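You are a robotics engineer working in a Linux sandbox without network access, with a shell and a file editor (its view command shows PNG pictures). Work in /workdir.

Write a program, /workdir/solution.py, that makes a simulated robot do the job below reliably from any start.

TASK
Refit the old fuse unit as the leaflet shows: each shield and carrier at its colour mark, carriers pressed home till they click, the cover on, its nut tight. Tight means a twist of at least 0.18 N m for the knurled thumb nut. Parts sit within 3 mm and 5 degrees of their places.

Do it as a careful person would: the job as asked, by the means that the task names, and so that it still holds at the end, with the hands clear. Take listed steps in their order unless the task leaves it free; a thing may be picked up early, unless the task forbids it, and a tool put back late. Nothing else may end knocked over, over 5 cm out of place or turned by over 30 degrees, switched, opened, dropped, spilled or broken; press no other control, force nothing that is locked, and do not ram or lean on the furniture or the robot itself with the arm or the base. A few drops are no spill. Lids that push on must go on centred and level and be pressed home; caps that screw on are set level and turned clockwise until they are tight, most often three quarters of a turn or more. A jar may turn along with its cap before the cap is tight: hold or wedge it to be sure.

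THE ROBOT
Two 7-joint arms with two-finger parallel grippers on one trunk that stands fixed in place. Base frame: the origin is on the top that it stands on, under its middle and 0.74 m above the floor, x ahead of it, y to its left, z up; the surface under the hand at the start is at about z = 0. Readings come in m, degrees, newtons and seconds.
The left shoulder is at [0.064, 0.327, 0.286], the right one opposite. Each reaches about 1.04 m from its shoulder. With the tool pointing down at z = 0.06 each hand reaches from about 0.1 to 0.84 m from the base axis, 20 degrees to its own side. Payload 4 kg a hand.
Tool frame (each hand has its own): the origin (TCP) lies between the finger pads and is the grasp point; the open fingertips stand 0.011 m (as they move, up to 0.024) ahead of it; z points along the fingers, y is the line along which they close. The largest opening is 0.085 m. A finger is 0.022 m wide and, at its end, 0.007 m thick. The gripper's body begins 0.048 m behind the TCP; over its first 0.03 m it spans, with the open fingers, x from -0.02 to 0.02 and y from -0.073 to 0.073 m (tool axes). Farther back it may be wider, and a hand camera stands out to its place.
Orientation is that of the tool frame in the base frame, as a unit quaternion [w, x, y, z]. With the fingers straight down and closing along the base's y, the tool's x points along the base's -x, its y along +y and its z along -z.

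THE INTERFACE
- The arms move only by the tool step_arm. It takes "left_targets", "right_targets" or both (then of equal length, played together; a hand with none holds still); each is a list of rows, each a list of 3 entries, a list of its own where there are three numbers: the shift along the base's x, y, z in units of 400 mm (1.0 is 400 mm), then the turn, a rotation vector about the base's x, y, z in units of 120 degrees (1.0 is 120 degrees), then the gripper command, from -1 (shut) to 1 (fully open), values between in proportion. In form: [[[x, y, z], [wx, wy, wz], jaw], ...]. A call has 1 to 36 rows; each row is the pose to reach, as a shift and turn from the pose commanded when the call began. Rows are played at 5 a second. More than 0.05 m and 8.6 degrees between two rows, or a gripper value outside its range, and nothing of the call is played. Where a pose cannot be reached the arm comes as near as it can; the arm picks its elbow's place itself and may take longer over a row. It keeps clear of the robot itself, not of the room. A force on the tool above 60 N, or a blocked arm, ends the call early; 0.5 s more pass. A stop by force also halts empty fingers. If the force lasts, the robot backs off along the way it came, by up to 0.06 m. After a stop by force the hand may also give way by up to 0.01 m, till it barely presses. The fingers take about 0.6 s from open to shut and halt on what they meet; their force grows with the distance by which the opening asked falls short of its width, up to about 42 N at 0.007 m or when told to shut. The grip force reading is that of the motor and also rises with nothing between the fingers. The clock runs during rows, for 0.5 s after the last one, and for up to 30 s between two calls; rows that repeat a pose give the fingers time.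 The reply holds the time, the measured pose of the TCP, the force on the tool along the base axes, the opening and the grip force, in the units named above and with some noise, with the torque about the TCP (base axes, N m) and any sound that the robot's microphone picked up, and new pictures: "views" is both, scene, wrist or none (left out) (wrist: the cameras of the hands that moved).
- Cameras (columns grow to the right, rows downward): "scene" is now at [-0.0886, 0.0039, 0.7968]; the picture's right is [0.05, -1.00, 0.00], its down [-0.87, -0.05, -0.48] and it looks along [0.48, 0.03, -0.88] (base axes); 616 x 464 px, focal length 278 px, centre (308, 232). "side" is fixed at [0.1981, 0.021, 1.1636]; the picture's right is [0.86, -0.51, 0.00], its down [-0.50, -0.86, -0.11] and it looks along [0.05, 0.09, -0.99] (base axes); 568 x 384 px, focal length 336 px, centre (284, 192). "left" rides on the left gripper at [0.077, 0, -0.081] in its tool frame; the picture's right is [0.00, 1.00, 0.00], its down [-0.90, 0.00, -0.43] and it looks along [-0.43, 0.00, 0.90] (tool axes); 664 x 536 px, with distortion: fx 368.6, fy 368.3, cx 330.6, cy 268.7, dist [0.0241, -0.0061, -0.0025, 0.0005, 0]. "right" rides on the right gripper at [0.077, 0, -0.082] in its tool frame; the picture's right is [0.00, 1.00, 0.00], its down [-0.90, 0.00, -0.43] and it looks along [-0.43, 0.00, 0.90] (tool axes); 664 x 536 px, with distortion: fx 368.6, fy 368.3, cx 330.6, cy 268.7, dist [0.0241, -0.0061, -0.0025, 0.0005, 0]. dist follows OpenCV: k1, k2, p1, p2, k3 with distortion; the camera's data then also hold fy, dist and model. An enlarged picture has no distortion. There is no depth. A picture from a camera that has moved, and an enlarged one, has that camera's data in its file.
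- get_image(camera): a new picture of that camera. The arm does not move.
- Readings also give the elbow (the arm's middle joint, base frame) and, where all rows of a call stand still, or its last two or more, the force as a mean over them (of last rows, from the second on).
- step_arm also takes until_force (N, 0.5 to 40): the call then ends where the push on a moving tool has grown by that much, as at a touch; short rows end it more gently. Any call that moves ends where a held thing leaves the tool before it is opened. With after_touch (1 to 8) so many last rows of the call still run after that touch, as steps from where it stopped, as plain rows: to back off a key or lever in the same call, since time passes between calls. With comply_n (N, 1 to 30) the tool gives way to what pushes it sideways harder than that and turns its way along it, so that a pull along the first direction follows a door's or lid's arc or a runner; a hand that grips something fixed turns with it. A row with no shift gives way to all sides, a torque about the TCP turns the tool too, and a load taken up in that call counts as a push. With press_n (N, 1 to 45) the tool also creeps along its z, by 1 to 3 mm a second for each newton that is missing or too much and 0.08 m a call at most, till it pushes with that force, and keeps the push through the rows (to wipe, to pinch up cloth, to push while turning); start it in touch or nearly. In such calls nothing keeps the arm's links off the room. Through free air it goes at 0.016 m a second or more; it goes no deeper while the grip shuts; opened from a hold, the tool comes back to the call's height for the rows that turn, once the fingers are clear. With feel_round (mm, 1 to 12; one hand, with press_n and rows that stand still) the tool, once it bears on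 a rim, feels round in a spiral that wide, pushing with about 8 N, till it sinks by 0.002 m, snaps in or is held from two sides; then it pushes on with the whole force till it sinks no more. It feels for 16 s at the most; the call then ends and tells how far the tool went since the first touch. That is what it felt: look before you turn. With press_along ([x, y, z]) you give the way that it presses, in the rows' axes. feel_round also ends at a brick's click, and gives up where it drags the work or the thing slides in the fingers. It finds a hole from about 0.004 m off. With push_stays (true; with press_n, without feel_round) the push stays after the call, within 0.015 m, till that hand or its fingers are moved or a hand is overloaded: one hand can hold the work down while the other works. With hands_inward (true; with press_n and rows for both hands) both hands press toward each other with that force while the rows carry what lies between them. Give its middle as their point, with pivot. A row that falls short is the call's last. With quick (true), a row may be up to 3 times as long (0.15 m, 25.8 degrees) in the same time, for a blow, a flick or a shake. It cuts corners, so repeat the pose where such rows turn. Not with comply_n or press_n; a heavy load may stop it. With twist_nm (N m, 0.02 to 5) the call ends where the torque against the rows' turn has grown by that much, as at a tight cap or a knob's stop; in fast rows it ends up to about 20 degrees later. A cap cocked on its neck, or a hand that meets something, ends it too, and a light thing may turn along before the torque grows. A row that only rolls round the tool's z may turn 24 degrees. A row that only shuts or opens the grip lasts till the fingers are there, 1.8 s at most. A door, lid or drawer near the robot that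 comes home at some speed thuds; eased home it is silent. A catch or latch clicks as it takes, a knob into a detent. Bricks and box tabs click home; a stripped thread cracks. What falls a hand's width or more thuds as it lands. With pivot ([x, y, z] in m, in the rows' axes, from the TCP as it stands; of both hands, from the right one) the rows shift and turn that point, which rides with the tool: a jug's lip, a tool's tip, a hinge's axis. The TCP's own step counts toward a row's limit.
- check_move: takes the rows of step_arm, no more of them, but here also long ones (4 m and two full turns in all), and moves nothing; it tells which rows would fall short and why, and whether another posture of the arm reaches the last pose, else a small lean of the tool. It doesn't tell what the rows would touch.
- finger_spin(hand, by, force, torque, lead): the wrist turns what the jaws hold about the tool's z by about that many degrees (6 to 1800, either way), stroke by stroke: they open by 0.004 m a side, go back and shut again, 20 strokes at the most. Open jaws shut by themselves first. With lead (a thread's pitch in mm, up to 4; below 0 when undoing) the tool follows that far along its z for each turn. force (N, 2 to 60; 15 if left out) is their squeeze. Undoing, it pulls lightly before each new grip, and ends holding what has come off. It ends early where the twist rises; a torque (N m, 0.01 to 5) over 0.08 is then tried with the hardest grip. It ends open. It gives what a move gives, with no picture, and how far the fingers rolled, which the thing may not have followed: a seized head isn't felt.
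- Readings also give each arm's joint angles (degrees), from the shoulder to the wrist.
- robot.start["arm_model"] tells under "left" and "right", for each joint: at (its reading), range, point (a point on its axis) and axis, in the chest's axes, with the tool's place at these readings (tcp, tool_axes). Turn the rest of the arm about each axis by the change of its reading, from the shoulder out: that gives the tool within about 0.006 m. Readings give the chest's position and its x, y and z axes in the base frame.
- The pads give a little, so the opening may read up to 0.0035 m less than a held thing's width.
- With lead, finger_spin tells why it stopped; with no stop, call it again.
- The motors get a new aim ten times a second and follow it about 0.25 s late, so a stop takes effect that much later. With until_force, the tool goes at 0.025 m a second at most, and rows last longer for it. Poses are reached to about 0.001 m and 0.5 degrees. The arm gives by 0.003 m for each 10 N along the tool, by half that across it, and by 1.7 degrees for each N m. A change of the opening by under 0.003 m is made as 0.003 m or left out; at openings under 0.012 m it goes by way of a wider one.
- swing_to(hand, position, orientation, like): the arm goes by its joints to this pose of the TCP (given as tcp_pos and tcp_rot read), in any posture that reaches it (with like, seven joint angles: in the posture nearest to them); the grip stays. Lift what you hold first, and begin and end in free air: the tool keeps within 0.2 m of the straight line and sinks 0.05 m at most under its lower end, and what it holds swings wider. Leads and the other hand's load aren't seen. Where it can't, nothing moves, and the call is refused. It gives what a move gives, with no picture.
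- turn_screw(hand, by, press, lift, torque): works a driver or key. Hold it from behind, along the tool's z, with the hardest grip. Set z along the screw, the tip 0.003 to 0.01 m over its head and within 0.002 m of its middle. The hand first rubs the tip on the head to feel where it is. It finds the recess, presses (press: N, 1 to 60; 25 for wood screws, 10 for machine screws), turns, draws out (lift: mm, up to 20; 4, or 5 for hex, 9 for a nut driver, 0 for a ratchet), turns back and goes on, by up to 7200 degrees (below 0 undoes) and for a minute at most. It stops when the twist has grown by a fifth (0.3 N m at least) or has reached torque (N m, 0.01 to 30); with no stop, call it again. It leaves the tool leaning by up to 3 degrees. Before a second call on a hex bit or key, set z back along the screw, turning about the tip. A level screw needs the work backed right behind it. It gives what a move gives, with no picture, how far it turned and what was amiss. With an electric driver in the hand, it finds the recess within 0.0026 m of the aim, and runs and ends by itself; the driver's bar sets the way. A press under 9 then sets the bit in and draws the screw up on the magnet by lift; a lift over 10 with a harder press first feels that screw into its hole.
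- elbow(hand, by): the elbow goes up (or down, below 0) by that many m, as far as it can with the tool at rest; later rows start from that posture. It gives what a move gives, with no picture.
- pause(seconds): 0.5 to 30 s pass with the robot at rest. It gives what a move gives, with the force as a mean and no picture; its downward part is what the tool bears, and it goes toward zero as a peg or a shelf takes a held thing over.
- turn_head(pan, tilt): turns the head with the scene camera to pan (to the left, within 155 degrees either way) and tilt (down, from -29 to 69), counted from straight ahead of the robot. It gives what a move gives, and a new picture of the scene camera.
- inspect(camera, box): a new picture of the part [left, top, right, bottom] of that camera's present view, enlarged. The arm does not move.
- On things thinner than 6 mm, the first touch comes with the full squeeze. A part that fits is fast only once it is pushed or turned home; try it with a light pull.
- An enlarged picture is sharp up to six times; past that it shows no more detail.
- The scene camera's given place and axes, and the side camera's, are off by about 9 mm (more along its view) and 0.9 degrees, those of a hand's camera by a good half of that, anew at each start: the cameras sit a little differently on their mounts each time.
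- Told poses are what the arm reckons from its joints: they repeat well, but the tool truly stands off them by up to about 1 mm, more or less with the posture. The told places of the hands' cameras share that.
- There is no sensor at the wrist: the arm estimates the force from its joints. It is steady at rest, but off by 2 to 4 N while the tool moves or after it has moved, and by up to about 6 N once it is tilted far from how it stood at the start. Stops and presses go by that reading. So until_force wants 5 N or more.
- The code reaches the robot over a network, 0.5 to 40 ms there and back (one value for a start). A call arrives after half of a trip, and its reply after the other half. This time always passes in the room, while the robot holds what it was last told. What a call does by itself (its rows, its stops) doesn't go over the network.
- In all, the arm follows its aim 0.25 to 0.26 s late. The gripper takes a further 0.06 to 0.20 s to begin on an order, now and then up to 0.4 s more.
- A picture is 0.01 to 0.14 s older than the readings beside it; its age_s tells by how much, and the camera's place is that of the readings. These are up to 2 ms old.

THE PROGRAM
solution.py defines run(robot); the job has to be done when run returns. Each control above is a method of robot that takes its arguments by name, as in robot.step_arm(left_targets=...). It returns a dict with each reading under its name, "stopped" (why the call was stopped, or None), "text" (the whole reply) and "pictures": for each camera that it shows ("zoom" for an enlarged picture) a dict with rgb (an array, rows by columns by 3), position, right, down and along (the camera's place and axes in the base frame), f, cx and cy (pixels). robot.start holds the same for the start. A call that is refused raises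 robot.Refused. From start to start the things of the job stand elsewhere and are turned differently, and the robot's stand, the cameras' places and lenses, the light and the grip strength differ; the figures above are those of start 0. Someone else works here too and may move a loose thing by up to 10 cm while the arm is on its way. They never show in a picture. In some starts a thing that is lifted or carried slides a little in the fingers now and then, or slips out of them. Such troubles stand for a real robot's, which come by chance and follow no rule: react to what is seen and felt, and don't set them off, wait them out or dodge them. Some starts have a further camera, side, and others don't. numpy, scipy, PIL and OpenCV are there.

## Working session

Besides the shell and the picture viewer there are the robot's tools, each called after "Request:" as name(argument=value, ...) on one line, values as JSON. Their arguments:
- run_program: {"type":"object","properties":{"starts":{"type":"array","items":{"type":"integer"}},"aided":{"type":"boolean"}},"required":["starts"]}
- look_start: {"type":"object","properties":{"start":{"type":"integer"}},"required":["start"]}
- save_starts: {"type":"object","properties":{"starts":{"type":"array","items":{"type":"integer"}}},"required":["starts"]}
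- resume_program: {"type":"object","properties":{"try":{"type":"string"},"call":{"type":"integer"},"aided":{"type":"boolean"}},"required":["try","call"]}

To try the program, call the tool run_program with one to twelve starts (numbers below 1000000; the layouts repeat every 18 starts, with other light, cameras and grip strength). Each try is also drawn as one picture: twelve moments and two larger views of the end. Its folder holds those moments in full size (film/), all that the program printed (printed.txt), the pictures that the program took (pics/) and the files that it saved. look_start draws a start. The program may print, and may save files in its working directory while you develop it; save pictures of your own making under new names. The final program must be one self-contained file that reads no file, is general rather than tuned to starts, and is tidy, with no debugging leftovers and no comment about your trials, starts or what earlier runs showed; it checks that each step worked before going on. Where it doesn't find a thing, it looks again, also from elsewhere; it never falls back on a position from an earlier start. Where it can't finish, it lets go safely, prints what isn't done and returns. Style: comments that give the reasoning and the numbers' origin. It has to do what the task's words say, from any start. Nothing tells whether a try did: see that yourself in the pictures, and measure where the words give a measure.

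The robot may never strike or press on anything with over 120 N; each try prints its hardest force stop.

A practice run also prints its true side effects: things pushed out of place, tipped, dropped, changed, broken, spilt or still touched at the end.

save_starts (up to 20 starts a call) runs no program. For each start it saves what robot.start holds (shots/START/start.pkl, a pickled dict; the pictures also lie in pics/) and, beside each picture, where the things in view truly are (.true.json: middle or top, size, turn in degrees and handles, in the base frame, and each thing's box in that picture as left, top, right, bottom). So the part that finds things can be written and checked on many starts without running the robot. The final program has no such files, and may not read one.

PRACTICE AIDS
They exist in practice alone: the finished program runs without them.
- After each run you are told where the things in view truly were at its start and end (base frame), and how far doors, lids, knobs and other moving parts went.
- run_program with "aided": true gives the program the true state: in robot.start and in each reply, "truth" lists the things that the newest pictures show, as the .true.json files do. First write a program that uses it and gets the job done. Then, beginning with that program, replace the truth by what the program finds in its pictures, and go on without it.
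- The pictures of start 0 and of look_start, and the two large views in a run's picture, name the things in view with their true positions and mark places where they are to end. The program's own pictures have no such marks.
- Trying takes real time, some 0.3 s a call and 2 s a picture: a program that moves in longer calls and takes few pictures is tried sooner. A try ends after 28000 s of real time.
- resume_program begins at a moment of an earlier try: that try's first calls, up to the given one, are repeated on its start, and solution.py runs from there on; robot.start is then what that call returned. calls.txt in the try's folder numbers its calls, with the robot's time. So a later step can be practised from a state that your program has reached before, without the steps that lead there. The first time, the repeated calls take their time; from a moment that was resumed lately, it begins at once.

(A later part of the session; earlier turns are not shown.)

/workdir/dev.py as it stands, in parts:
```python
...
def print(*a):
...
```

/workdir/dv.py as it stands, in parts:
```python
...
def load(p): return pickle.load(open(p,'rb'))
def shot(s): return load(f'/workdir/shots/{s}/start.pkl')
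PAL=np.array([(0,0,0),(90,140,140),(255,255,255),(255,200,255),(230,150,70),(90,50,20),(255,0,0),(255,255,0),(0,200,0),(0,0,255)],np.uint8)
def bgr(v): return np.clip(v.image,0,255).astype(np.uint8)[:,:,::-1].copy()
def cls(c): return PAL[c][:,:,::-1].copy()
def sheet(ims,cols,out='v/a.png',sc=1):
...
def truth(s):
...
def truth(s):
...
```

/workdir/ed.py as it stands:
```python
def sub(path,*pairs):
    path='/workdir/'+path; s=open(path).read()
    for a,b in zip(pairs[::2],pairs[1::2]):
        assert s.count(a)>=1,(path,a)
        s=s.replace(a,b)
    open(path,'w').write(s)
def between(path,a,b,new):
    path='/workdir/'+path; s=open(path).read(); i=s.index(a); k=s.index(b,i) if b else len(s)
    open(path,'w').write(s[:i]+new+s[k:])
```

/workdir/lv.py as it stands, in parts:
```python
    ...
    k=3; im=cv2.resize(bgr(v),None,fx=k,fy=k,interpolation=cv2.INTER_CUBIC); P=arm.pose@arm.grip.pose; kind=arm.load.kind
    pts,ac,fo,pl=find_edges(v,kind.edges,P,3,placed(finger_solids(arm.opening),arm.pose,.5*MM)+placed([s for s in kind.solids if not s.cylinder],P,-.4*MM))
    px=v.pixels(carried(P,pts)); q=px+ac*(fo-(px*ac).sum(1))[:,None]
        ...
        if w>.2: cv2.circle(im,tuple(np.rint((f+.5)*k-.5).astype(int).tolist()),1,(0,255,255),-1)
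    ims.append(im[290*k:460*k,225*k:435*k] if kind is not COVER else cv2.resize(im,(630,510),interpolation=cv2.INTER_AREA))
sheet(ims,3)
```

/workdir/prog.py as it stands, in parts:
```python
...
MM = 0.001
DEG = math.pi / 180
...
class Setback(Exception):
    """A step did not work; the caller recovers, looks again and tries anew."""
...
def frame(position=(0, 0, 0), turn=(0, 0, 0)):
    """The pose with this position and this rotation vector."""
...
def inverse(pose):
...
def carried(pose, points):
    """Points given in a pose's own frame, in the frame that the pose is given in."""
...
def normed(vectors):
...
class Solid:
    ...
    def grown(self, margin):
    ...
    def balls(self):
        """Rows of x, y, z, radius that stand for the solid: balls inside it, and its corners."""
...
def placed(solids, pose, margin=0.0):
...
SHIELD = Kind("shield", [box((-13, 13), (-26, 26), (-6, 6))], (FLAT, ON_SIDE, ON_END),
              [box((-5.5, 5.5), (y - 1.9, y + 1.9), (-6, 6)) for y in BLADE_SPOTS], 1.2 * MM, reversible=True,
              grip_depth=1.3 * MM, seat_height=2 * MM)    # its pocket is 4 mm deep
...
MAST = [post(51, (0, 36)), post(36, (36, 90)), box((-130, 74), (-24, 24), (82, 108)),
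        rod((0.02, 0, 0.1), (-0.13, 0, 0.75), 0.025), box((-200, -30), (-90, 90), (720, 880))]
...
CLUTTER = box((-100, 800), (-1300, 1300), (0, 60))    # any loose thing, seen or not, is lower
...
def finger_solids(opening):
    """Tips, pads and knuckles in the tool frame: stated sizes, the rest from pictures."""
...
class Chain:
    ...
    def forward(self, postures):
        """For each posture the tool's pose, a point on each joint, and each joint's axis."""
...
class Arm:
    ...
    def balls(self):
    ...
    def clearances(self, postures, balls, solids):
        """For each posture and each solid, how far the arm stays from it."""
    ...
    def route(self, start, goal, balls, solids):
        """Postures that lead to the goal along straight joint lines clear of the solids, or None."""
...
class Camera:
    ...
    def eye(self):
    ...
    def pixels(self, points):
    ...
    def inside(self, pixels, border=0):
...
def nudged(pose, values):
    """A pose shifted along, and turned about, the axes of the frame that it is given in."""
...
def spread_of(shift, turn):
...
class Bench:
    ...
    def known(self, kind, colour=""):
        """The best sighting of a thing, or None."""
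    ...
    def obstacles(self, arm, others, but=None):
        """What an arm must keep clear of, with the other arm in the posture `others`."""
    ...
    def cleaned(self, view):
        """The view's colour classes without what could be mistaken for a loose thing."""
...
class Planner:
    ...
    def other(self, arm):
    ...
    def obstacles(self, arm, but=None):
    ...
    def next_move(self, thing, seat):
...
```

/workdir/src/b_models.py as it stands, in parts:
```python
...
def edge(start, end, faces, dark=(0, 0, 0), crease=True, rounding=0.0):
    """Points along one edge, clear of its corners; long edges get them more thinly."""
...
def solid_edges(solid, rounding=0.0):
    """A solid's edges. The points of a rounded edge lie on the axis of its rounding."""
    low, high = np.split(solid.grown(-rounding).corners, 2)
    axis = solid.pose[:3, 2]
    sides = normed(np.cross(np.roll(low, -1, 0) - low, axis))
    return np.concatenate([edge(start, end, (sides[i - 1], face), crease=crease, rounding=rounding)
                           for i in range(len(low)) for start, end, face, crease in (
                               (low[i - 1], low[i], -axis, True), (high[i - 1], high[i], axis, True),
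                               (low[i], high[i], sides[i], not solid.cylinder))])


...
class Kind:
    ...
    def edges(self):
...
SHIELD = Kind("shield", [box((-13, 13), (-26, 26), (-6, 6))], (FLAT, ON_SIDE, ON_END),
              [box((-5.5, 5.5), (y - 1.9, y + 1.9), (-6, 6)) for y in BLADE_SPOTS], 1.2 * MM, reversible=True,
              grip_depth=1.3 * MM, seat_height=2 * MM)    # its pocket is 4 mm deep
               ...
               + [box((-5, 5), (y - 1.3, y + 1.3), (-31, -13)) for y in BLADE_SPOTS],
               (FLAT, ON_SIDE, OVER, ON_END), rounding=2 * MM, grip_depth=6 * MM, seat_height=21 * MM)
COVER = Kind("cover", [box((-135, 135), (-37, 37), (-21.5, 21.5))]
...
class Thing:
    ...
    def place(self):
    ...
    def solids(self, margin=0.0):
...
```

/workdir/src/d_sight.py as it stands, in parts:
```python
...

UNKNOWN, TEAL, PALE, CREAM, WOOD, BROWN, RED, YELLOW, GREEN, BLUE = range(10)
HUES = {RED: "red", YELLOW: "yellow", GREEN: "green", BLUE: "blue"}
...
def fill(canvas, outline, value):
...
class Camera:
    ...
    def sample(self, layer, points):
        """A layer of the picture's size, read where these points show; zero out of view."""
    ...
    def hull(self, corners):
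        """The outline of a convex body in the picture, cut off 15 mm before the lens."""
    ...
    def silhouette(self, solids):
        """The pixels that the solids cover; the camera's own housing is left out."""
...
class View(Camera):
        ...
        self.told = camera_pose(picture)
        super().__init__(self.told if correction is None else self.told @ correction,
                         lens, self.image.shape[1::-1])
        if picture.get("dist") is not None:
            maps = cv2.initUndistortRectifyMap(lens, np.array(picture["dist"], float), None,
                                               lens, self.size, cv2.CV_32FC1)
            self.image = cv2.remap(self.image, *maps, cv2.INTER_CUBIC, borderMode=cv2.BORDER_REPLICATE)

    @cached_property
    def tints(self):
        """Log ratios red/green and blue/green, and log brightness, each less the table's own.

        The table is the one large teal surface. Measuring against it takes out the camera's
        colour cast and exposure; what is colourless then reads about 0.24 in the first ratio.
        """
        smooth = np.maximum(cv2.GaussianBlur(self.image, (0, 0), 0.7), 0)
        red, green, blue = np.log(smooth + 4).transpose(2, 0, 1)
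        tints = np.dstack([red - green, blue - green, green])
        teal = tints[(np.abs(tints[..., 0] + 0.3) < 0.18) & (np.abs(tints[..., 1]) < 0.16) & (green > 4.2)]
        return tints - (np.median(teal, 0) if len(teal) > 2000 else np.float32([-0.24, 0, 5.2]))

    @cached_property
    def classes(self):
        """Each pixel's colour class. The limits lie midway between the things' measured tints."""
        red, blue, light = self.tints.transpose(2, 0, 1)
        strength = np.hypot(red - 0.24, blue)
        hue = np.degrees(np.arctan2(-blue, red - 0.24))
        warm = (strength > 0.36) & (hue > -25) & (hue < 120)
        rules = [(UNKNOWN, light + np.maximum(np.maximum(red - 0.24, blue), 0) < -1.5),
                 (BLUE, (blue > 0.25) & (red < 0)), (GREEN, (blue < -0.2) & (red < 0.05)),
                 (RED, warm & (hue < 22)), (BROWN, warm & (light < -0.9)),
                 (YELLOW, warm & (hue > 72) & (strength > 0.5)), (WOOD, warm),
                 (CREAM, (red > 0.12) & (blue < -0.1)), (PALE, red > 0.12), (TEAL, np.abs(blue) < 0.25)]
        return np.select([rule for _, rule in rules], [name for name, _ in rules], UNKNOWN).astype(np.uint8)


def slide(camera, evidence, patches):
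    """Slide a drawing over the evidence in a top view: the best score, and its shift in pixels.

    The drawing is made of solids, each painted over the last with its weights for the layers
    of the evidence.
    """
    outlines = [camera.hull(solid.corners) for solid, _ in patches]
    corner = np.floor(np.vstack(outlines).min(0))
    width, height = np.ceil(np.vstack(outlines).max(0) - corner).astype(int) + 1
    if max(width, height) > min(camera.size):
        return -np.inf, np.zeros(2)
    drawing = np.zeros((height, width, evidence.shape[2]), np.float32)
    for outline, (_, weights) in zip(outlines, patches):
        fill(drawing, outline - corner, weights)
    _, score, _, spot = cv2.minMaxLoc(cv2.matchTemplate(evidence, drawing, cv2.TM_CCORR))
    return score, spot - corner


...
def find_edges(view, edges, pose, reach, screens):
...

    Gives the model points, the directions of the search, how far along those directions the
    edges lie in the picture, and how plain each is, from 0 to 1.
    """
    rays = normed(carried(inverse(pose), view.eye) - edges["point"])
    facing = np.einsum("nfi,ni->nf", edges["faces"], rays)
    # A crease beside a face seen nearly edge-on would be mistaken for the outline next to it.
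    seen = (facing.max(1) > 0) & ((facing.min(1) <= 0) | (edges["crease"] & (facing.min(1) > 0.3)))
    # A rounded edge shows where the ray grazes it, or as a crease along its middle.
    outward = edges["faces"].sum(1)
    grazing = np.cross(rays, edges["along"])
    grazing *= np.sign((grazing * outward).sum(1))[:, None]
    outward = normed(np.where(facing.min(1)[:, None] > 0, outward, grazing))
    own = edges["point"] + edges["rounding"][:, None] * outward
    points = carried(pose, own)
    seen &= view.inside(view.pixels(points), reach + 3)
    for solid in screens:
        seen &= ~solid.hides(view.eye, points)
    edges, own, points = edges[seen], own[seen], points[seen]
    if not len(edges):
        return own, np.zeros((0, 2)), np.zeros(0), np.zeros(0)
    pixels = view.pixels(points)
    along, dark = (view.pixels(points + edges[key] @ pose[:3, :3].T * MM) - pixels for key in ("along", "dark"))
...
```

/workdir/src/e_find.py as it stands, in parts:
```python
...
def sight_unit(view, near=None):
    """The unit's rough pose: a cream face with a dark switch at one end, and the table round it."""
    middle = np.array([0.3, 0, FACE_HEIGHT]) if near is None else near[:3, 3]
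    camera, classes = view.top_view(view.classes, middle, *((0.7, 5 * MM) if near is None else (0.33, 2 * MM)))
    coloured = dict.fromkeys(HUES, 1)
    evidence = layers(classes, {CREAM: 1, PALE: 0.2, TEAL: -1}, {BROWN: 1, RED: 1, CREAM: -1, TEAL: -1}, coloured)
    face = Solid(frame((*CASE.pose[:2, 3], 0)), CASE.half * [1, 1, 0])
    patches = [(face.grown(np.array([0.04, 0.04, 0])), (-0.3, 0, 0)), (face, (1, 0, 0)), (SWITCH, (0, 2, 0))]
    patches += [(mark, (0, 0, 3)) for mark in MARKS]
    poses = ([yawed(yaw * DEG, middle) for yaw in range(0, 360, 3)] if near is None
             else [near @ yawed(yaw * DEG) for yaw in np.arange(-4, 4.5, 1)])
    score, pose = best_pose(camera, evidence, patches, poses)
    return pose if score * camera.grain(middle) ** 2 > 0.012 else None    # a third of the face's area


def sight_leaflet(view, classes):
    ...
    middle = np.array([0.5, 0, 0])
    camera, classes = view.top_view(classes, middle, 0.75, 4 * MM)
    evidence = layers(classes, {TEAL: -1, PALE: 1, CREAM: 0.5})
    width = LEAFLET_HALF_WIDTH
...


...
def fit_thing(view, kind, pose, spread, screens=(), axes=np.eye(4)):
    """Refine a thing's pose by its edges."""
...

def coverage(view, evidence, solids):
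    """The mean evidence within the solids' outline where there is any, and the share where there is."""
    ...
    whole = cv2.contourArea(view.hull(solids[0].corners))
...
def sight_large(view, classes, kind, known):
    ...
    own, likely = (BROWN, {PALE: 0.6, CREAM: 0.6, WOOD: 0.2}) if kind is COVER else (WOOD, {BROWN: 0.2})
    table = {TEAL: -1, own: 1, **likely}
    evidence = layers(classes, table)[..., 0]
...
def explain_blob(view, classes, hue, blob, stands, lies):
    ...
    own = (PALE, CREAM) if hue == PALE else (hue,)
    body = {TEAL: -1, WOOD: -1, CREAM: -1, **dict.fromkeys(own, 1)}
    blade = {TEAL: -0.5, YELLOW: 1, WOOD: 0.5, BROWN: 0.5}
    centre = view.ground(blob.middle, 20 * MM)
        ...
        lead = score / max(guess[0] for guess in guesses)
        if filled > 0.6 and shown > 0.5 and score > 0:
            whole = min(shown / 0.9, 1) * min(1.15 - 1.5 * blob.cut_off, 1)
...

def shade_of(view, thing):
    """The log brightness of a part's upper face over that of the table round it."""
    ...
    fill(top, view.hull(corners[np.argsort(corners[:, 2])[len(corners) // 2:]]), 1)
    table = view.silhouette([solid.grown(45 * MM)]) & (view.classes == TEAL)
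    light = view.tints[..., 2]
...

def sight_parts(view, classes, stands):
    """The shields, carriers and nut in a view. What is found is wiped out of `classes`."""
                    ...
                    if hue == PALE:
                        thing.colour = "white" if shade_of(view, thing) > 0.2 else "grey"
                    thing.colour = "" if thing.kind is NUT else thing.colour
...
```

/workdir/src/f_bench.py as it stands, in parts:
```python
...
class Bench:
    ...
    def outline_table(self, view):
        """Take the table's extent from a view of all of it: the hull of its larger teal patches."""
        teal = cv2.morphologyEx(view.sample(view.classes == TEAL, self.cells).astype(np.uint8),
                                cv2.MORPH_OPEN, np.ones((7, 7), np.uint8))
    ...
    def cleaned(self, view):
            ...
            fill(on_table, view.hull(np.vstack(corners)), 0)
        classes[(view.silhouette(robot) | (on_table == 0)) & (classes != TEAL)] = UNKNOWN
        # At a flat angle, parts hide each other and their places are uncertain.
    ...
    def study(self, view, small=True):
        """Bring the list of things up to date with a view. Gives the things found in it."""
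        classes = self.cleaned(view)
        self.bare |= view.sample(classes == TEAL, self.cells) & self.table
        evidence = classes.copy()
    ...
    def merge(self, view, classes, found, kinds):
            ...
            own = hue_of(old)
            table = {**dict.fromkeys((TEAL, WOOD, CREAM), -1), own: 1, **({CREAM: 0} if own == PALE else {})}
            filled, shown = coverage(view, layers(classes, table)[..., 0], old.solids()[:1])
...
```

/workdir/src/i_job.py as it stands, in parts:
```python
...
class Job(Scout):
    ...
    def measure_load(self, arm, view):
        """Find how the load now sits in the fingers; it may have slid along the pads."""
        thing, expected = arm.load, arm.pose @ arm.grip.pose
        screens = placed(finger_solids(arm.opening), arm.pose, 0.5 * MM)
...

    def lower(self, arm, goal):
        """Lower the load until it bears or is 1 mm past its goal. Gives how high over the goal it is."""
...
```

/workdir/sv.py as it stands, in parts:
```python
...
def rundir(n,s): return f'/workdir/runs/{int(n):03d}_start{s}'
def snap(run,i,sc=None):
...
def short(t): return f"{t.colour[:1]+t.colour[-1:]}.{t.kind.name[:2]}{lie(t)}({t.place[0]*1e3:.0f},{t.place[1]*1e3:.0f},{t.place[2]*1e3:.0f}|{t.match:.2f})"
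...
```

```bash
cd /workdir && python3 - <<'EOF'
from ed import *
sub('src/b_models.py','y - 1.9, y + 1.9','y - 1.75, y + 1.75','1.2 * MM, reversible','1.3 * MM, reversible','rounding=2 * MM','rounding=2.1 * MM')
sub('src/e_find.py','def coverage(','''def fit_load(view, kind, tool, held, opening):
    """How a held part sits in the tool frame, or None if that can't be seen.

    The pads centre it and square it, but it may slide and turn between them. What lies behind
    it has edges too, so the fit is begun from several places and the best one is kept.
    """
    screens = placed(finger_solids(opening), tool, -0.5 * MM)
    near = [(across, 0, 0) for across in (-2, 0, 2)]
    far = itertools.product(range(-12, 13, 3), (-3, 0, 3, 7, 11), (-24, -12, 0, 12, 24))
    for starts, spread in ((near, spread_of((1.5, 0.3, 0.6), (0.2, 2, 0.2))),
                           (far, spread_of((2, 0.3, 3), (0.2, 6, 0.2)))):
        fits = [fit_thing(view, kind, tool @ nudged(held, spread_of((x, 0, z), (0, turn, 0))), spread, screens, tool)
                for x, z, turn in starts]
        pose, share = max(fits, key=lambda fit: fit[1])
        print(share, end=' ')
        if share > 0.6:
            return inverse(tool) @ pose
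    return None


def coverage(''')
between('src/i_job.py','        thing, expected = arm.load','    def lower','''        held = fit_load(view, arm.load.kind, arm.pose, arm.grip.pose, arm.opening)
        if held is None:
            raise Setback(f"the {arm.load} cannot be made out in the fingers")
        arm.grip.pose = held

''')
EOF
time python3 lv.py $(ls runs/011*/s*_load.pkl | sed 's/runs.0\(..\)_start\(.\)\/s\(...\).*/\1:\2:\3/' | tr '\n' ' '); python3 lv.py 11:0:23 11:0:27 11:0:58 11:3:63 11:3:86 11:3:95 >/dev/null
```

```text
0.82488215 11:0:020 grey shield [-0.19  0.29  0.07] [ 0.1  -1.57 -0.13] None
0.9091344 11:0:023 grey shield [-0.22  0.28 -0.09] [ 0.05 -1.27 -0.01] None
0.8743024 11:0:027 red shield [0.02 0.26 2.62] [ 0.05 -0.37 -0.01] None
0.9100208 11:0:031 green shield [0.31 0.29 0.12] [-0.01  1.43  0.05] None
0.93308085 11:0:035 blue shield [0.19 0.13 0.62] [-0.05 -1.29  0.03] None
0.9423322 11:0:058 yellow shield [0.63 0.33 0.61] [ 0.03 -0.75 -0.05] None
0.9655915 11:3:025 white shield [ 1.    0.53 -1.  ] [ 0.04 -0.61  0.05] None
0.8634886 11:3:028 white shield [ 0.72  0.29 -0.41] [ 0.05 -1.33 -0.01] None
0.71472824 11:3:040 grey shield [-0.18  0.44  0.55] [-0.01  0.58 -0.02] None
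0.86978155 11:3:043 grey shield [-0.6   0.48  0.05] [ 0.05 -1.85 -0.11] None
0.8792386 11:3:047 red shield [-0.08  0.44  0.13] [-0.   -1.8   0.03] None
0.8939768 11:3:051 green shield [-0.24  0.43  0.58] [ 0.01 -1.8  -0.01] None
0.7747156 11:3:055 blue shield [0.52 0.31 0.85] [0.01 1.33 0.03] None
0.94060683 11:3:059 yellow shield [-0.86  0.37 -0.  ] [0.02 0.63 0.01] None
0.7228501 11:3:063 white carrier [ 0.74  0.39 -0.3 ] [ 0.01 -1.21  0.03] None
0.686066 11:3:083 red carrier [-0.5   0.46 -0.16] [-0.09 -1.37  0.02] None
0.72311324 11:3:086 red carrier [ 1.4   0.3  -0.15] [-0.03 -0.37 -0.03] None
0.7165745 11:3:087 red carrier [0.8  0.19 0.11] [ 0.02  1.18 -0.02] None
0.7307592 11:3:091 green carrier [ 0.97  0.25 -1.12] [ 0.   -0.24  0.06] None
0.67616737 11:3:095 blue carrier [ 1.11  0.24 -0.36] [-0.06 -0.28  0.05] None
0.7255079 11:3:099 yellow carrier [ 0.45  0.26 -0.11] [ 0.02 -0.39 -0.04] None
real	0m1.986s
user	0m1.905s
sys	0m0.300s
```

View /workdir/v/a.png

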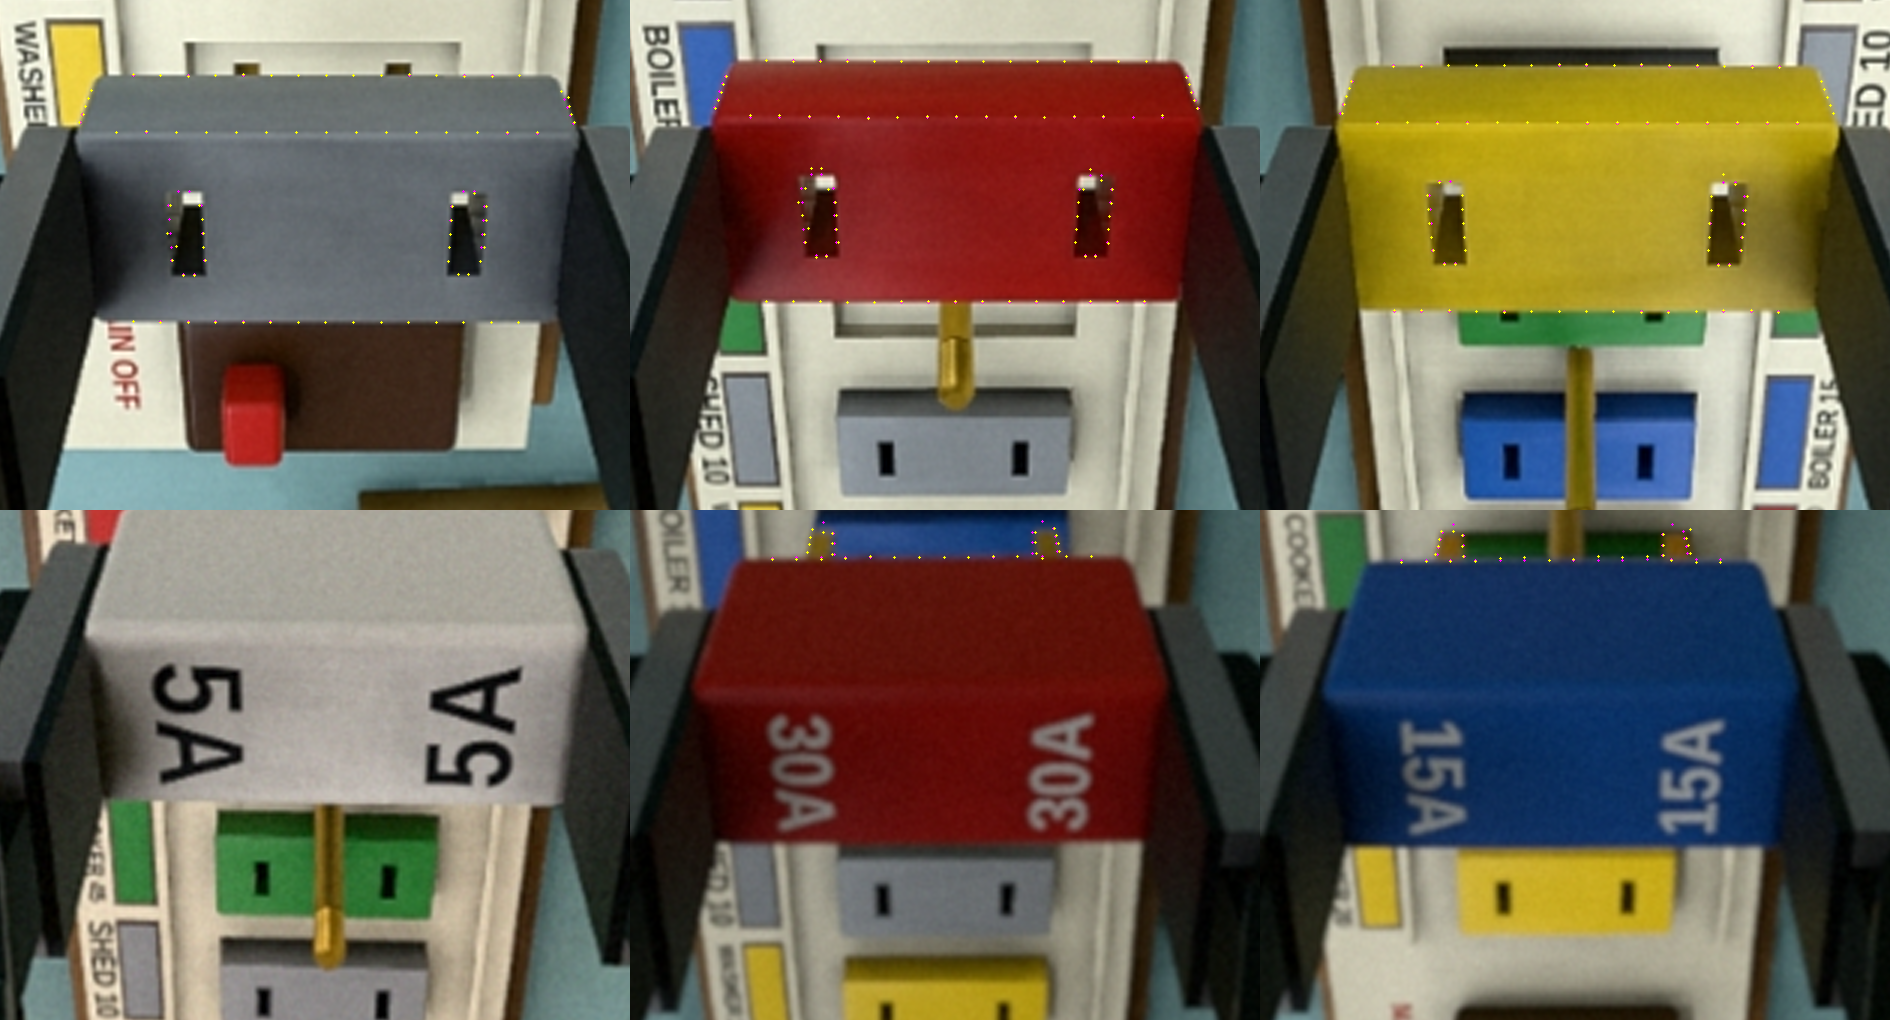

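```bash
cd /workdir && python3 - <<'EOF'
from ed import *
sub('src/b_models.py','''    return np.concatenate([edge(start, end, (sides[i - 1], face), crease=crease, rounding=rounding)''','''    return np.concatenate([edge(start, end, (sides[i - 1], face), crease=sharp and not rounding, rounding=rounding)''','for start, end, face, crease in (','for start, end, face, sharp in (')
between('src/d_sight.py','    # A rounded edge shows where','    points = carried(pose, own)','''    # A rounded edge shows where the ray grazes it.
    grazing = normed(np.cross(rays, edges["along"]))
    grazing *= np.sign((grazing * edges["faces"].sum(1)).sum(1))[:, None]
    own = edges["point"] + edges["rounding"][:, None] * grazing
''')
sub('src/e_find.py','(1.5, 0.3, 0.6)','(1.5, 0.5, 0.6)','(2, 0.3, 3)','(2, 0.5, 3)')
sub('lv.py','placed(finger_solids(arm.opening),arm.pose,.5*MM)+placed([s for s in kind.solids if not s.cylinder],P,-.4*MM)','placed(finger_solids(arm.opening),arm.pose,-.5*MM)+placed(kind.cores,P)','im[290*k:460*k','im[270*k:440*k')
EOF
time python3 lv.py $(ls runs/011*/s*_load.pkl | sed 's/runs.0\(..\)_start\(.\)\/s\(...\).*/\1:\2:\3/' | tr '\n' ' '); python3 lv.py 11:3:83 11:3:91 11:3:99 11:3:63 11:3:86 11:3:95 >/dev/null
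```

```text
0.8146012 11:0:020 grey shield [-0.26  0.3   0.06] [ 0.07 -0.03 -0.08] None
0.90511346 11:0:023 grey shield [-0.28  0.28 -0.03] [ 0.05 -1.1  -0.  ] None
0.87183666 11:0:027 red shield [0.04 0.26 2.55] [ 0.05  0.35 -0.02] None
0.8990428 11:0:031 green shield [0.37 0.3  0.24] [-0.04 -0.26  0.1 ] None
0.94480556 11:0:035 blue shield [0.22 0.14 0.53] [-0.05 -0.2   0.03] None
0.9186047 11:0:058 yellow shield [0.63 0.33 0.57] [-0.01 -0.05 -0.01] None
0.9875 11:3:025 white shield [ 1.02  0.57 -1.09] [ 0.02 -0.4   0.06] None
0.86046326 11:3:028 white shield [ 0.69  0.3  -0.44] [ 0.05 -0.28 -0.02] None
0.7267892 11:3:040 grey shield [-0.28  0.51  0.68] [-0.01  0.78 -0.02] None
0.85408604 11:3:043 grey shield [-0.64  0.49  0.04] [ 0.04 -0.77 -0.1 ] None
0.88726187 11:3:047 red shield [-0.07  0.45  0.06] [ 0.   -1.03  0.01] None
0.86034197 11:3:051 green shield [-0.19  0.44  0.42] [-0.   -0.47 -0.  ] None
0.8769506 11:3:055 blue shield [0.51 0.33 0.87] [0.01 1.13 0.04] None
0.96511626 11:3:059 yellow shield [-0.89  0.38  0.1 ] [ 0.02 -0.77 -0.  ] None
0.8028784 11:3:063 white carrier [ 0.63  0.39 -0.77] [0.06 1.   0.  ] None
0.67680043 11:3:083 red carrier [-0.45  0.5  -0.22] [-0.06 -1.24  0.01] None
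0.7890744 11:3:086 red carrier [ 1.37  0.32 -0.11] [-0.01 -0.81 -0.03] None
0.77512676 11:3:087 red carrier [0.81 0.2  0.11] [ 0.01  0.53 -0.02] None
0.7829134 11:3:091 green carrier [ 0.87  0.25 -1.02] [0.   0.03 0.05] None
0.74324214 11:3:095 blue carrier [ 1.21  0.28 -0.51] [-0.02 -0.7   0.03] None
0.747091 11:3:099 yellow carrier [0.32 0.26 0.03] [ 0.02  0.08 -0.03] None
real	0m1.701s
user	0m1.720s
sys	0m0.285s
```

View /workdir/v/a.png

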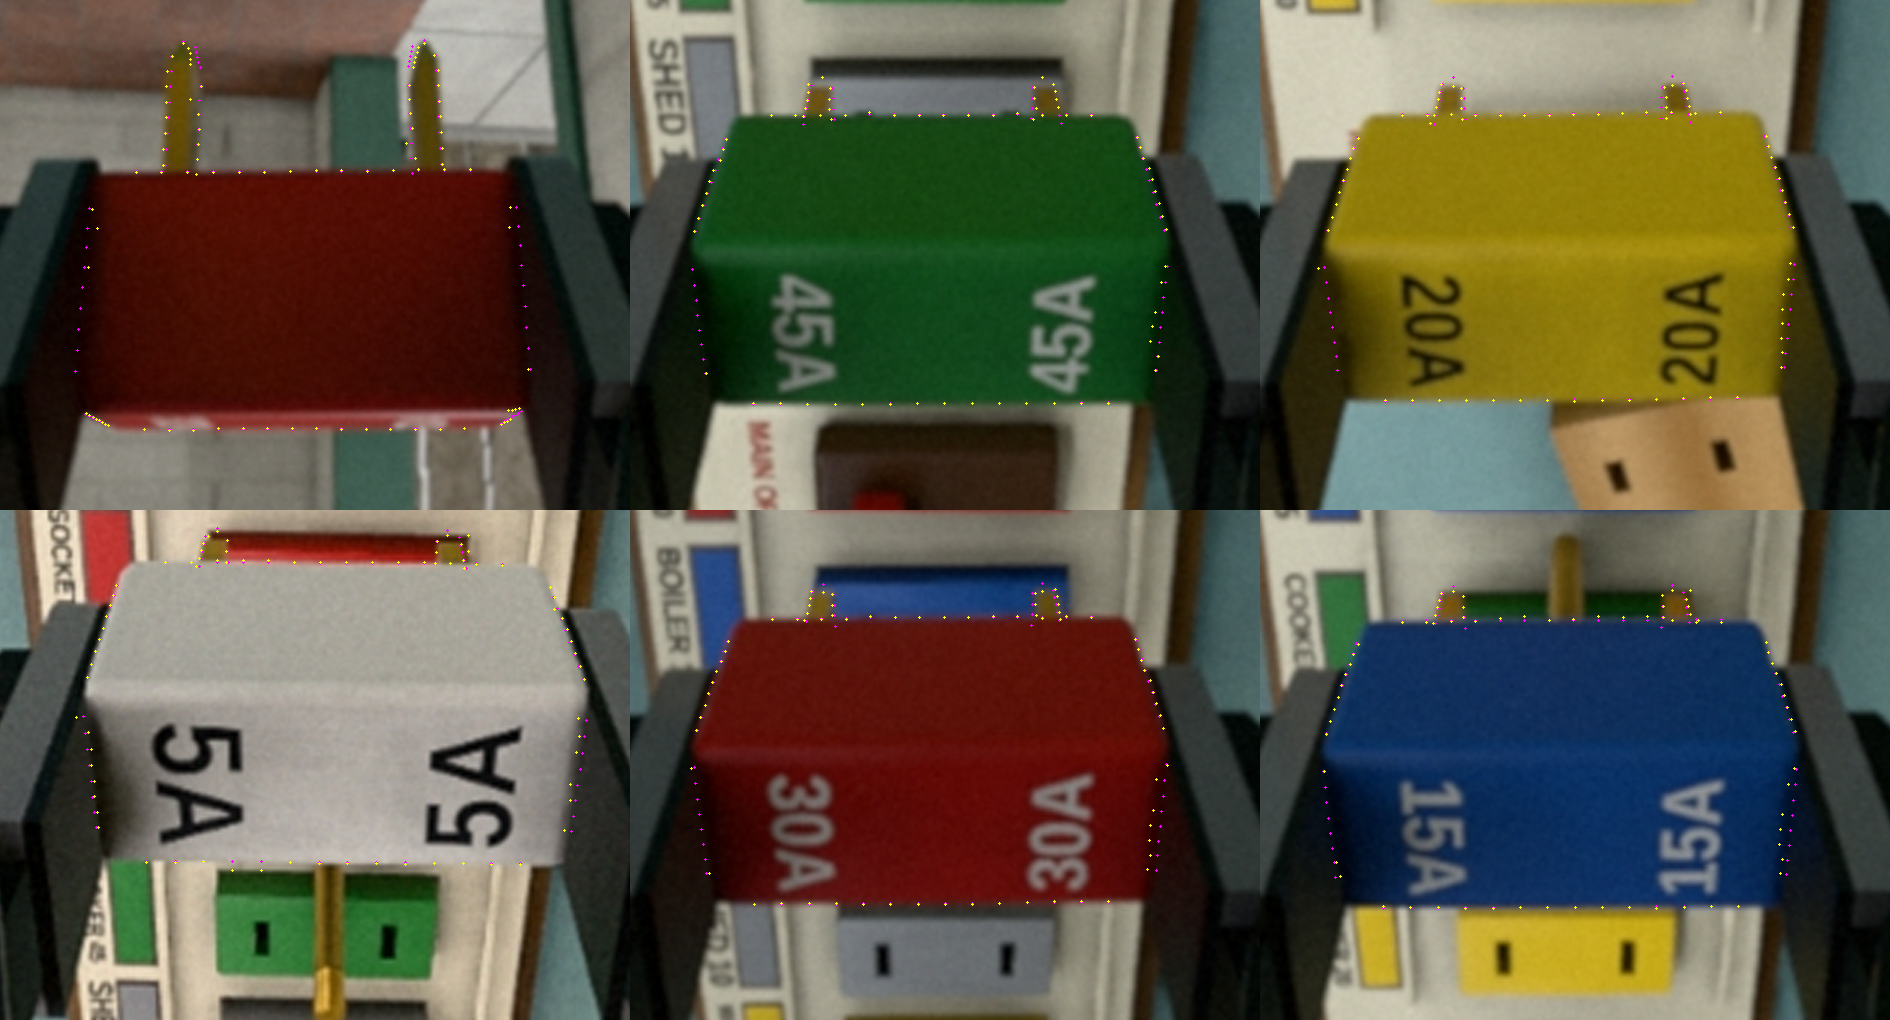

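```bash
cd /workdir && python3 - <<'EOF'
from ed import *
sub('src/e_find.py','tool, -0.5 * MM)','tool, 0.5 * MM)',"        print(share, end=' ')\n","")
sub('lv.py','arm.pose,-.5*MM','arm.pose,.5*MM')
EOF
cat > t8.py <<'EOF'
from sv import *
run=rundir(11,0)
for i in range(45,56):
    if glob.glob(f'{run}/s{i:03d}_study.pkl'):
        sc,v,d=snap(run,i); print(i,[short(t) for t in sc.bench.things if abs(t.place[0]-.136)<.02],end=';')
print()
run=rundir(11,3); ims=[]
for f in sorted(glob.glob(f'{run}/s*_study.pkl'))[:30]:
    i=int(os.path.basename(f)[1:4]); sc,v,d=snap(run,i); p=v.pixels(np.array([.176,-.401,.011]))
    if v.inside(p,40) and v.eye[2]<.7 and len(ims)<12:
        x,y=p.astype(int); c=sc.bench.cleaned(v); print(i,end=' '); ims+=[cv2.resize(a[max(y-40,0):y+40,max(x-40,0):x+40],(320,320),interpolation=0) for a in (bgr(v),cls(c))]
sheet(ims,6)
EOF
python3 t8.py; sed -n '44,48p' runs/011_start0/calls.txt | cut -c1-420; grep -n 'no clear' -B2 runs/011_start0/log.txt | cut -c1-120 | head
```

```text
45 ['gy.caS(128,-191,11|0.74)', 'gy.shF(136,266,6|0.82)'];46 ['gy.caS(128,-191,11|0.74)', 'gy.shF(136,266,6|0.82)'];47 ['gy.shF(136,266,6|0.82)', 'gy.caS(128,-191,11|0.78)'];48 ['gy.shF(136,266,6|0.82)', 'gy.caS(128,-191,11|0.78)'];49 ['gy.shF(136,266,6|0.82)', 'gy.caS(128,-191,11|0.75)'];50 ['gy.shF(136,266,6|0.82)', 'gy.caS(128,-191,11|0.75)'];51 ['gy.shF(136,266,6|0.82)', 'gy.caS(128,-191,11|0.75)'];52 ['gy.shF(136,266,6|0.82)', 'gy.caS(128,-191,11|0.75)'];53 ['gy.shF(136,266,6|0.82)', 'gy.caS(128,-191,11|0.75)'];54 ['gy.shF(136,266,6|0.82)', 'gy.caS(128,-191,11|0.75)'];55 ['gy.shF(136,266,6|0.82)', 'gy.caS(128,-191,11|0.75)'];
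16 20 21 44 94.1 s swing_to
45 98.8 s swing_to
46 102.1 s swing_to
47 105.0 s swing_to
48 114.0 s swing_to
84-[s50 c171 t314] study 0.1s .nuF(196,-419,8|0.74)
85-peek [90. 10.  0.]
86:Looking from elsewhere: no clear way for the right arm
--
120-[s69 c223 t396] study 0.2s .nuF(196,-419,7|0.67)
121-peek [90. 10.  0.]
122:Looking from elsewhere: no clear way for the right arm
--
146-[s84 c254 t448] study 0.1s .nuF(196,-420,8|0.68)
147-peek [90. 10.  0.]
```

View /workdir/v/a.png

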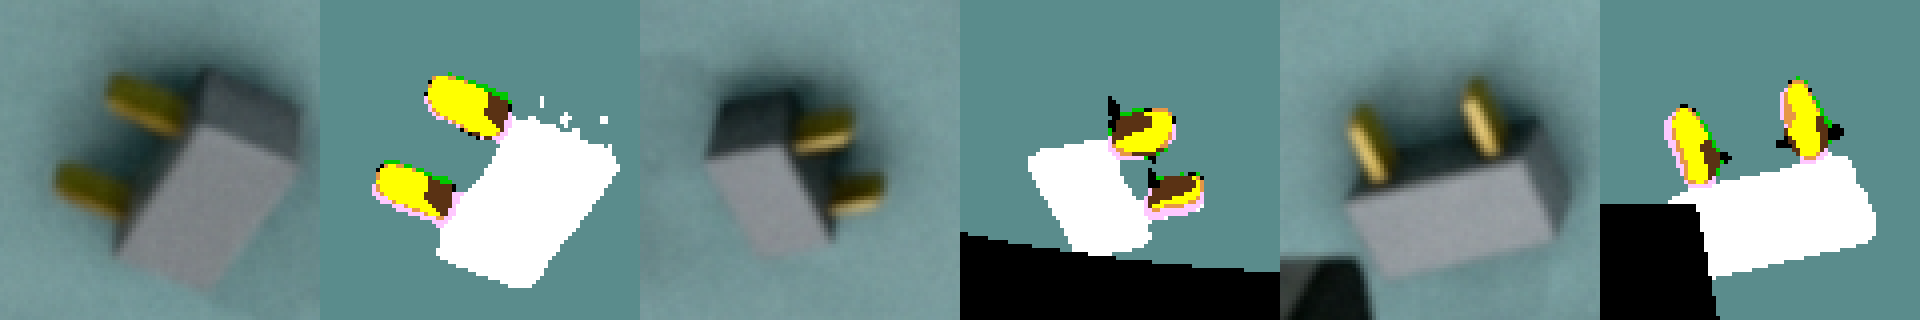

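```bash
cd /workdir && python3 - <<'EOF'
from ed import *
sub('src/d_sight.py','UNKNOWN, TEAL, PALE, CREAM, WOOD, BROWN, RED, YELLOW, GREEN, BLUE = range(10)','UNKNOWN, TEAL, SHADE, PALE, CREAM, WOOD, BROWN, RED, YELLOW, GREEN, BLUE = range(11)',
'(PALE, red > 0.12), (TEAL, np.abs(blue) < 0.25)]','''(PALE, red > 0.12),
                 # Lit by the table alone, the sides of a grey part look just like the table in shadow.
                 (SHADE, (np.abs(blue) < 0.25) & (light < -0.4)), (TEAL, np.abs(blue) < 0.25)]''')
sub('dv.py','(90,140,140),','(90,140,140),(50,80,80),')
sub('src/e_find.py','''    body = {TEAL: -1, WOOD: -1, CREAM: -1, **dict.fromkeys(own, 1)}
''','''    body = {TEAL: -1, SHADE: 0.2 if hue == PALE else -1, WOOD: -1, CREAM: -1, **dict.fromkeys(own, 1)}
''','if filled > 0.6 and shown > 0.5 and score > 0','if filled > 0.5 and shown > 0.5 and score > 0',
'table = {TEAL: -1, own: 1, **likely}','table = {TEAL: -1, SHADE: -1, own: 1, **likely}',
'{CREAM: 1, PALE: 0.2, TEAL: -1}, {BROWN: 1, RED: 1, CREAM: -1, TEAL: -1}','{CREAM: 1, PALE: 0.2, TEAL: -1, SHADE: -1}, {BROWN: 1, RED: 1, CREAM: -1, TEAL: -1}',
'{TEAL: -1, PALE: 1, CREAM: 0.5}','{TEAL: -1, SHADE: -1, PALE: 1, CREAM: 0.5}',
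'& (view.classes == TEAL)','& view.table')
sub('src/d_sight.py','''def slide(camera''','''    @cached_property
    def table(self):
        return np.isin(self.classes, (TEAL, SHADE))


def slide(camera''')
sub('src/d_sight.py','''.astype(np.uint8)


    @cached_property
    def table''','''.astype(np.uint8)

    @cached_property
    def table''')
sub('src/f_bench.py','view.sample(view.classes == TEAL, self.cells)','view.sample(view.table, self.cells)','& (classes != TEAL)]','& ~view.table]','view.sample(classes == TEAL, self.cells)','view.sample(np.isin(classes, (TEAL, SHADE)), self.cells)',
'''            table = {**dict.fromkeys((TEAL, WOOD, CREAM), -1), own: 1, **({CREAM: 0} if own == PALE else {})}''','''            table = {**dict.fromkeys((TEAL, WOOD) if own == PALE else (TEAL, SHADE, WOOD, CREAM), -1), own: 1}''')
EOF
cat > t9.py <<'EOF'
from sv import *
rows=[]
for run in sorted(glob.glob('runs/01[01]*')):
    s=int(run.split('start')[1]); T=truth(s+18 if s==7 else s); ref=[]
    for n in ('fuse shield','fuse carrier'):
        L=[t for t in json.load(open(glob.glob(f'shots/{s}/pics/*scene.true.json')[0]))['things'] if t['name']==n]
    W={0:[(.135,.265),(.421,-.265)],3:[(.079,.229),(.417,-.231)],5:[(.132,-.032),(.475,-.552)],7:[(.118,.076),(.363,-.459)]}[s]
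    G={0:[(.186,.497),(.135,-.195)],3:[(.163,.384),(.176,-.401)],5:[(.079,.092),(.264,-.611)],7:[(.343,.241),(.199,-.611)]}[s]
    for f in sorted(glob.glob(f'{run}/s*_study.pkl'))[:45]:
        i=int(os.path.basename(f)[1:4]); sc,v,d=snap(run,i)
        for t in sc.bench.study(v,**d['k']):
            if t.colour in('white','grey'):
                c='W' if np.linalg.norm(np.array(W)-t.place[:2],axis=1).min()<.02 else 'G' if np.linalg.norm(np.array(G)-t.place[:2],axis=1).min()<.02 else '?'
                solid=t.solids()[0]; cs=solid.grown(-2*MM).corners; top=np.zeros(v.size[::-1],np.uint8); fill(top,v.hull(cs[np.argsort(cs[:,2])[4:]]),1)
                tb=v.silhouette([solid.grown(45*MM)])&v.table
                m=top>0; L=v.tints[...,2]; hi=m&(L>=np.percentile(L[m],50))
                rows.append((c,round(float(shade_of(v,t)),2),np.median(v.tints[hi],0),run[-1],i,short(t),'head' if v.eye[2]>.7 else '',round(float(v.image[hi].mean()))))
for c in 'WG?':
    R_=sorted([r for r in rows if r[0]==c],key=lambda r:r[1]); print(c,len(R_))
    for r in (R_[:7]+R_[-2:] if c=='W' else R_[:2]+R_[-7:] if c=='G' else R_[:14]): print(*r)
EOF
time python3 t9.py
```

```text
W 58
W 0.19 [ 0.26 -0.03  0.23] 0 40 gy.shF(136,266,6|0.96)  168
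W 0.26 [ 0.24 -0.02  0.38] 0 34 we.shF(136,266,6|0.79)  196
W 0.3 [ 0.23 -0.03  0.26] 0 18 we.shF(135,264,6|0.74)  240
W 0.3 [ 0.24 -0.02  0.41] 3 24 we.shF(77,231,6|0.93)  221
W 0.31 [ 0.24 -0.02  0.45] 0 38 we.shF(136,266,6|0.37)  239
W 0.31 [ 0.24 -0.02  0.39] 3 10 we.shF(77,230,6|0.74) head 208
W 0.31 [ 0.24 -0.02  0.38] 3 12 we.shF(78,230,6|0.78) head 208
W 0.5 [ 0.24 -0.02  0.37] 3 12 we.caF(417,-229,35|0.63) head 206
W 0.5 [ 0.24 -0.02  0.37] 3 35 we.caF(418,-229,34|0.60) head 207
G 26
G -0.21 [ 0.22  0.02 -0.17] 0 19 gy.shF(186,497,6|0.89)  164
G -0.15 [ 0.21  0.02 -0.12] 0 12 gy.caS(128,-191,11|0.88) head 162
G -0.12 [ 0.21  0.02 -0.06] 0 17 gy.shF(186,497,6|0.74)  170
G -0.12 [ 0.21  0.02 -0.16] 3 15 gy.shF(163,383,6|0.95)  150
G -0.12 [ 0.21  0.02 -0.16] 3 38 gy.shF(163,384,6|0.94)  148
G -0.1 [0.22 0.02 0.01] 5 20 gy.caF(263,-610,34|0.49)  180
G -0.09 [ 0.22  0.02 -0.05] 5 18 gy.caF(86,90,31|0.86)  163
G -0.08 [ 0.21  0.02 -0.02] 3 20 gy.caS(167,-397,11|0.57)  143
G -0.02 [0.21 0.02 0.01] 3 21 gy.caS(167,-396,11|0.61)  156
? 3
? -0.22 [ 0.21  0.02 -0.2 ] 0 22 gy.shF(299,580,6|0.91)  164
? -0.22 [ 0.22  0.02 -0.12] 3 42 gy.shF(339,581,6|0.77)  146
? 0.3 [ 0.24 -0.02  0.36] 3 27 we.shF(142,139,6|0.90)  205
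real	1m28.421s
user	1m25.588s
sys	0m1.099s
```

```bash
cd /workdir && python3 - <<'EOF'
from ed import *
between('src/e_find.py','def shade_of','def sight_parts','''def white_or_grey(view, thing):
    """Tell the two pale colours apart by a part's upper face.

    Against the table round it, white was measured at 0.2 to 0.5 in log brightness and grey at
    -0.2 to 0. White is also the warmer: 0.27 in log red/blue, to grey's 0.19.
    """
    solid = thing.solids()[0]
    corners = solid.grown(-2 * MM).corners
    top = np.zeros(view.size[::-1], np.uint8)
    fill(top, view.hull(corners[np.argsort(corners[:, 2])[4:]]), 1)
    face, table = view.tints[top > 0], view.tints[view.silhouette([solid.grown(45 * MM)]) & view.table]
    if not len(face):
        return "grey"
    red, blue, light = np.median(face[face[:, 2] >= np.median(face[:, 2])], 0)
    light -= np.percentile(table[:, 2], 70) if len(table) else 0
    return "white" if (light - 0.1) / 0.2 + (red - blue - 0.23) / 0.04 > 0 else "grey"


''')
sub('src/e_find.py','"white" if shade_of(view, thing) > 0.2 else "grey"','white_or_grey(view, thing)')
EOF
cat > t10.py <<'EOF'
from sv import *
run=rundir(11,0); sc,v,d=snap(run,17); b=sc.bench; t=b.known(SHIELD,'white'); seat=b.unit@frame((-.108,0,.002))
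m=sc.planner.next_move(t,seat); a=m.arm; o=sc.planner.other(a); print(a.side,a.posture/DEG,m.pick/DEG,o.posture/DEG)
sol=b.obstacles(a,sc.planner.parked[o])+[CLUTTER]; rt=a.route(a.posture,m.pick,a.balls(),sol); print(np.array(rt)/DEG)
q=a.posture
for g in rt:
    Q=np.linspace(q,g,12); P=a.chain.forward(Q)[0]
    for nm,S in (('mast',MAST),('lfoot',o.chain.foot),('rfoot',a.chain.foot)): print(nm,a.clearances(Q,a.balls(),S).min(1)*1e3)
    print(P[:,:3,3].T); q=g
EOF
python3 t10.py; sed -n '40,46p' runs/011_start0/calls.txt
```

```text
right [-76.8  12.5  -0.8 117.2  -5.7  74.6 -11.1] [  51.05   52.    -54.88  114.53  -63.84  -44.94 -106.08] [-85.6   8.4   3.5  91.1  -0.4  80.8  -0.8]
[[ -11.95   23.16  -21.87  122.16  -20.22   36.8   -85.73]
 [  51.05   52.    -54.88  114.53  -63.84  -44.94 -106.08]]
mast [226.33 231.01 233.78 234.67 233.67 230.82 226.18 219.81 211.22 194.77 176.26 155.82]
lfoot [540.91 535.35 526.99 515.84 501.96 485.43 466.34 444.83 421.08 395.26 367.61 338.4 ]
rfoot [50.99 33.83 43.86 53.82 56.61 52.73 49.05 45.58 42.31 39.25 36.39 33.73]
[[ 0.14  0.18  0.21  0.25  0.28  0.31  0.34  0.36  0.38  0.39  0.39  0.39]
 [-0.52 -0.52 -0.51 -0.49 -0.47 -0.44 -0.41 -0.37 -0.33 -0.29 -0.24 -0.19]
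 [ 0.22  0.2   0.19  0.18  0.18  0.17  0.16  0.15  0.15  0.14  0.14  0.13]]
mast [155.82 138.45 118.84  97.23  73.85  48.91  84.82  63.62  43.58  59.72  40.23  48.44]
lfoot [338.4  307.66 274.83 240.34 204.67 168.33 131.9   87.69  39.    43.72  30.46   2.47]
rfoot [33.73 34.32 35.83 38.07 40.89 44.12 47.6  51.18 54.76 58.22 61.51 61.91]
[[ 0.39  0.4   0.41  0.4   0.39  0.37  0.34  0.31  0.27  0.22  0.18  0.13]
 [-0.19 -0.13 -0.07 -0.01  0.05  0.1   0.15  0.19  0.22  0.24  0.25  0.26]
 [ 0.13  0.13  0.13  0.13  0.13  0.13  0.13  0.13  0.13  0.12  0.11  0.11]]
40 87.1 s get_image
41 90.9 s swing_to
42 92.8 s swing_to
43 92.8 s get_image
44 94.1 s swing_to
45 98.8 s swing_to
46 102.1 s swing_to
```

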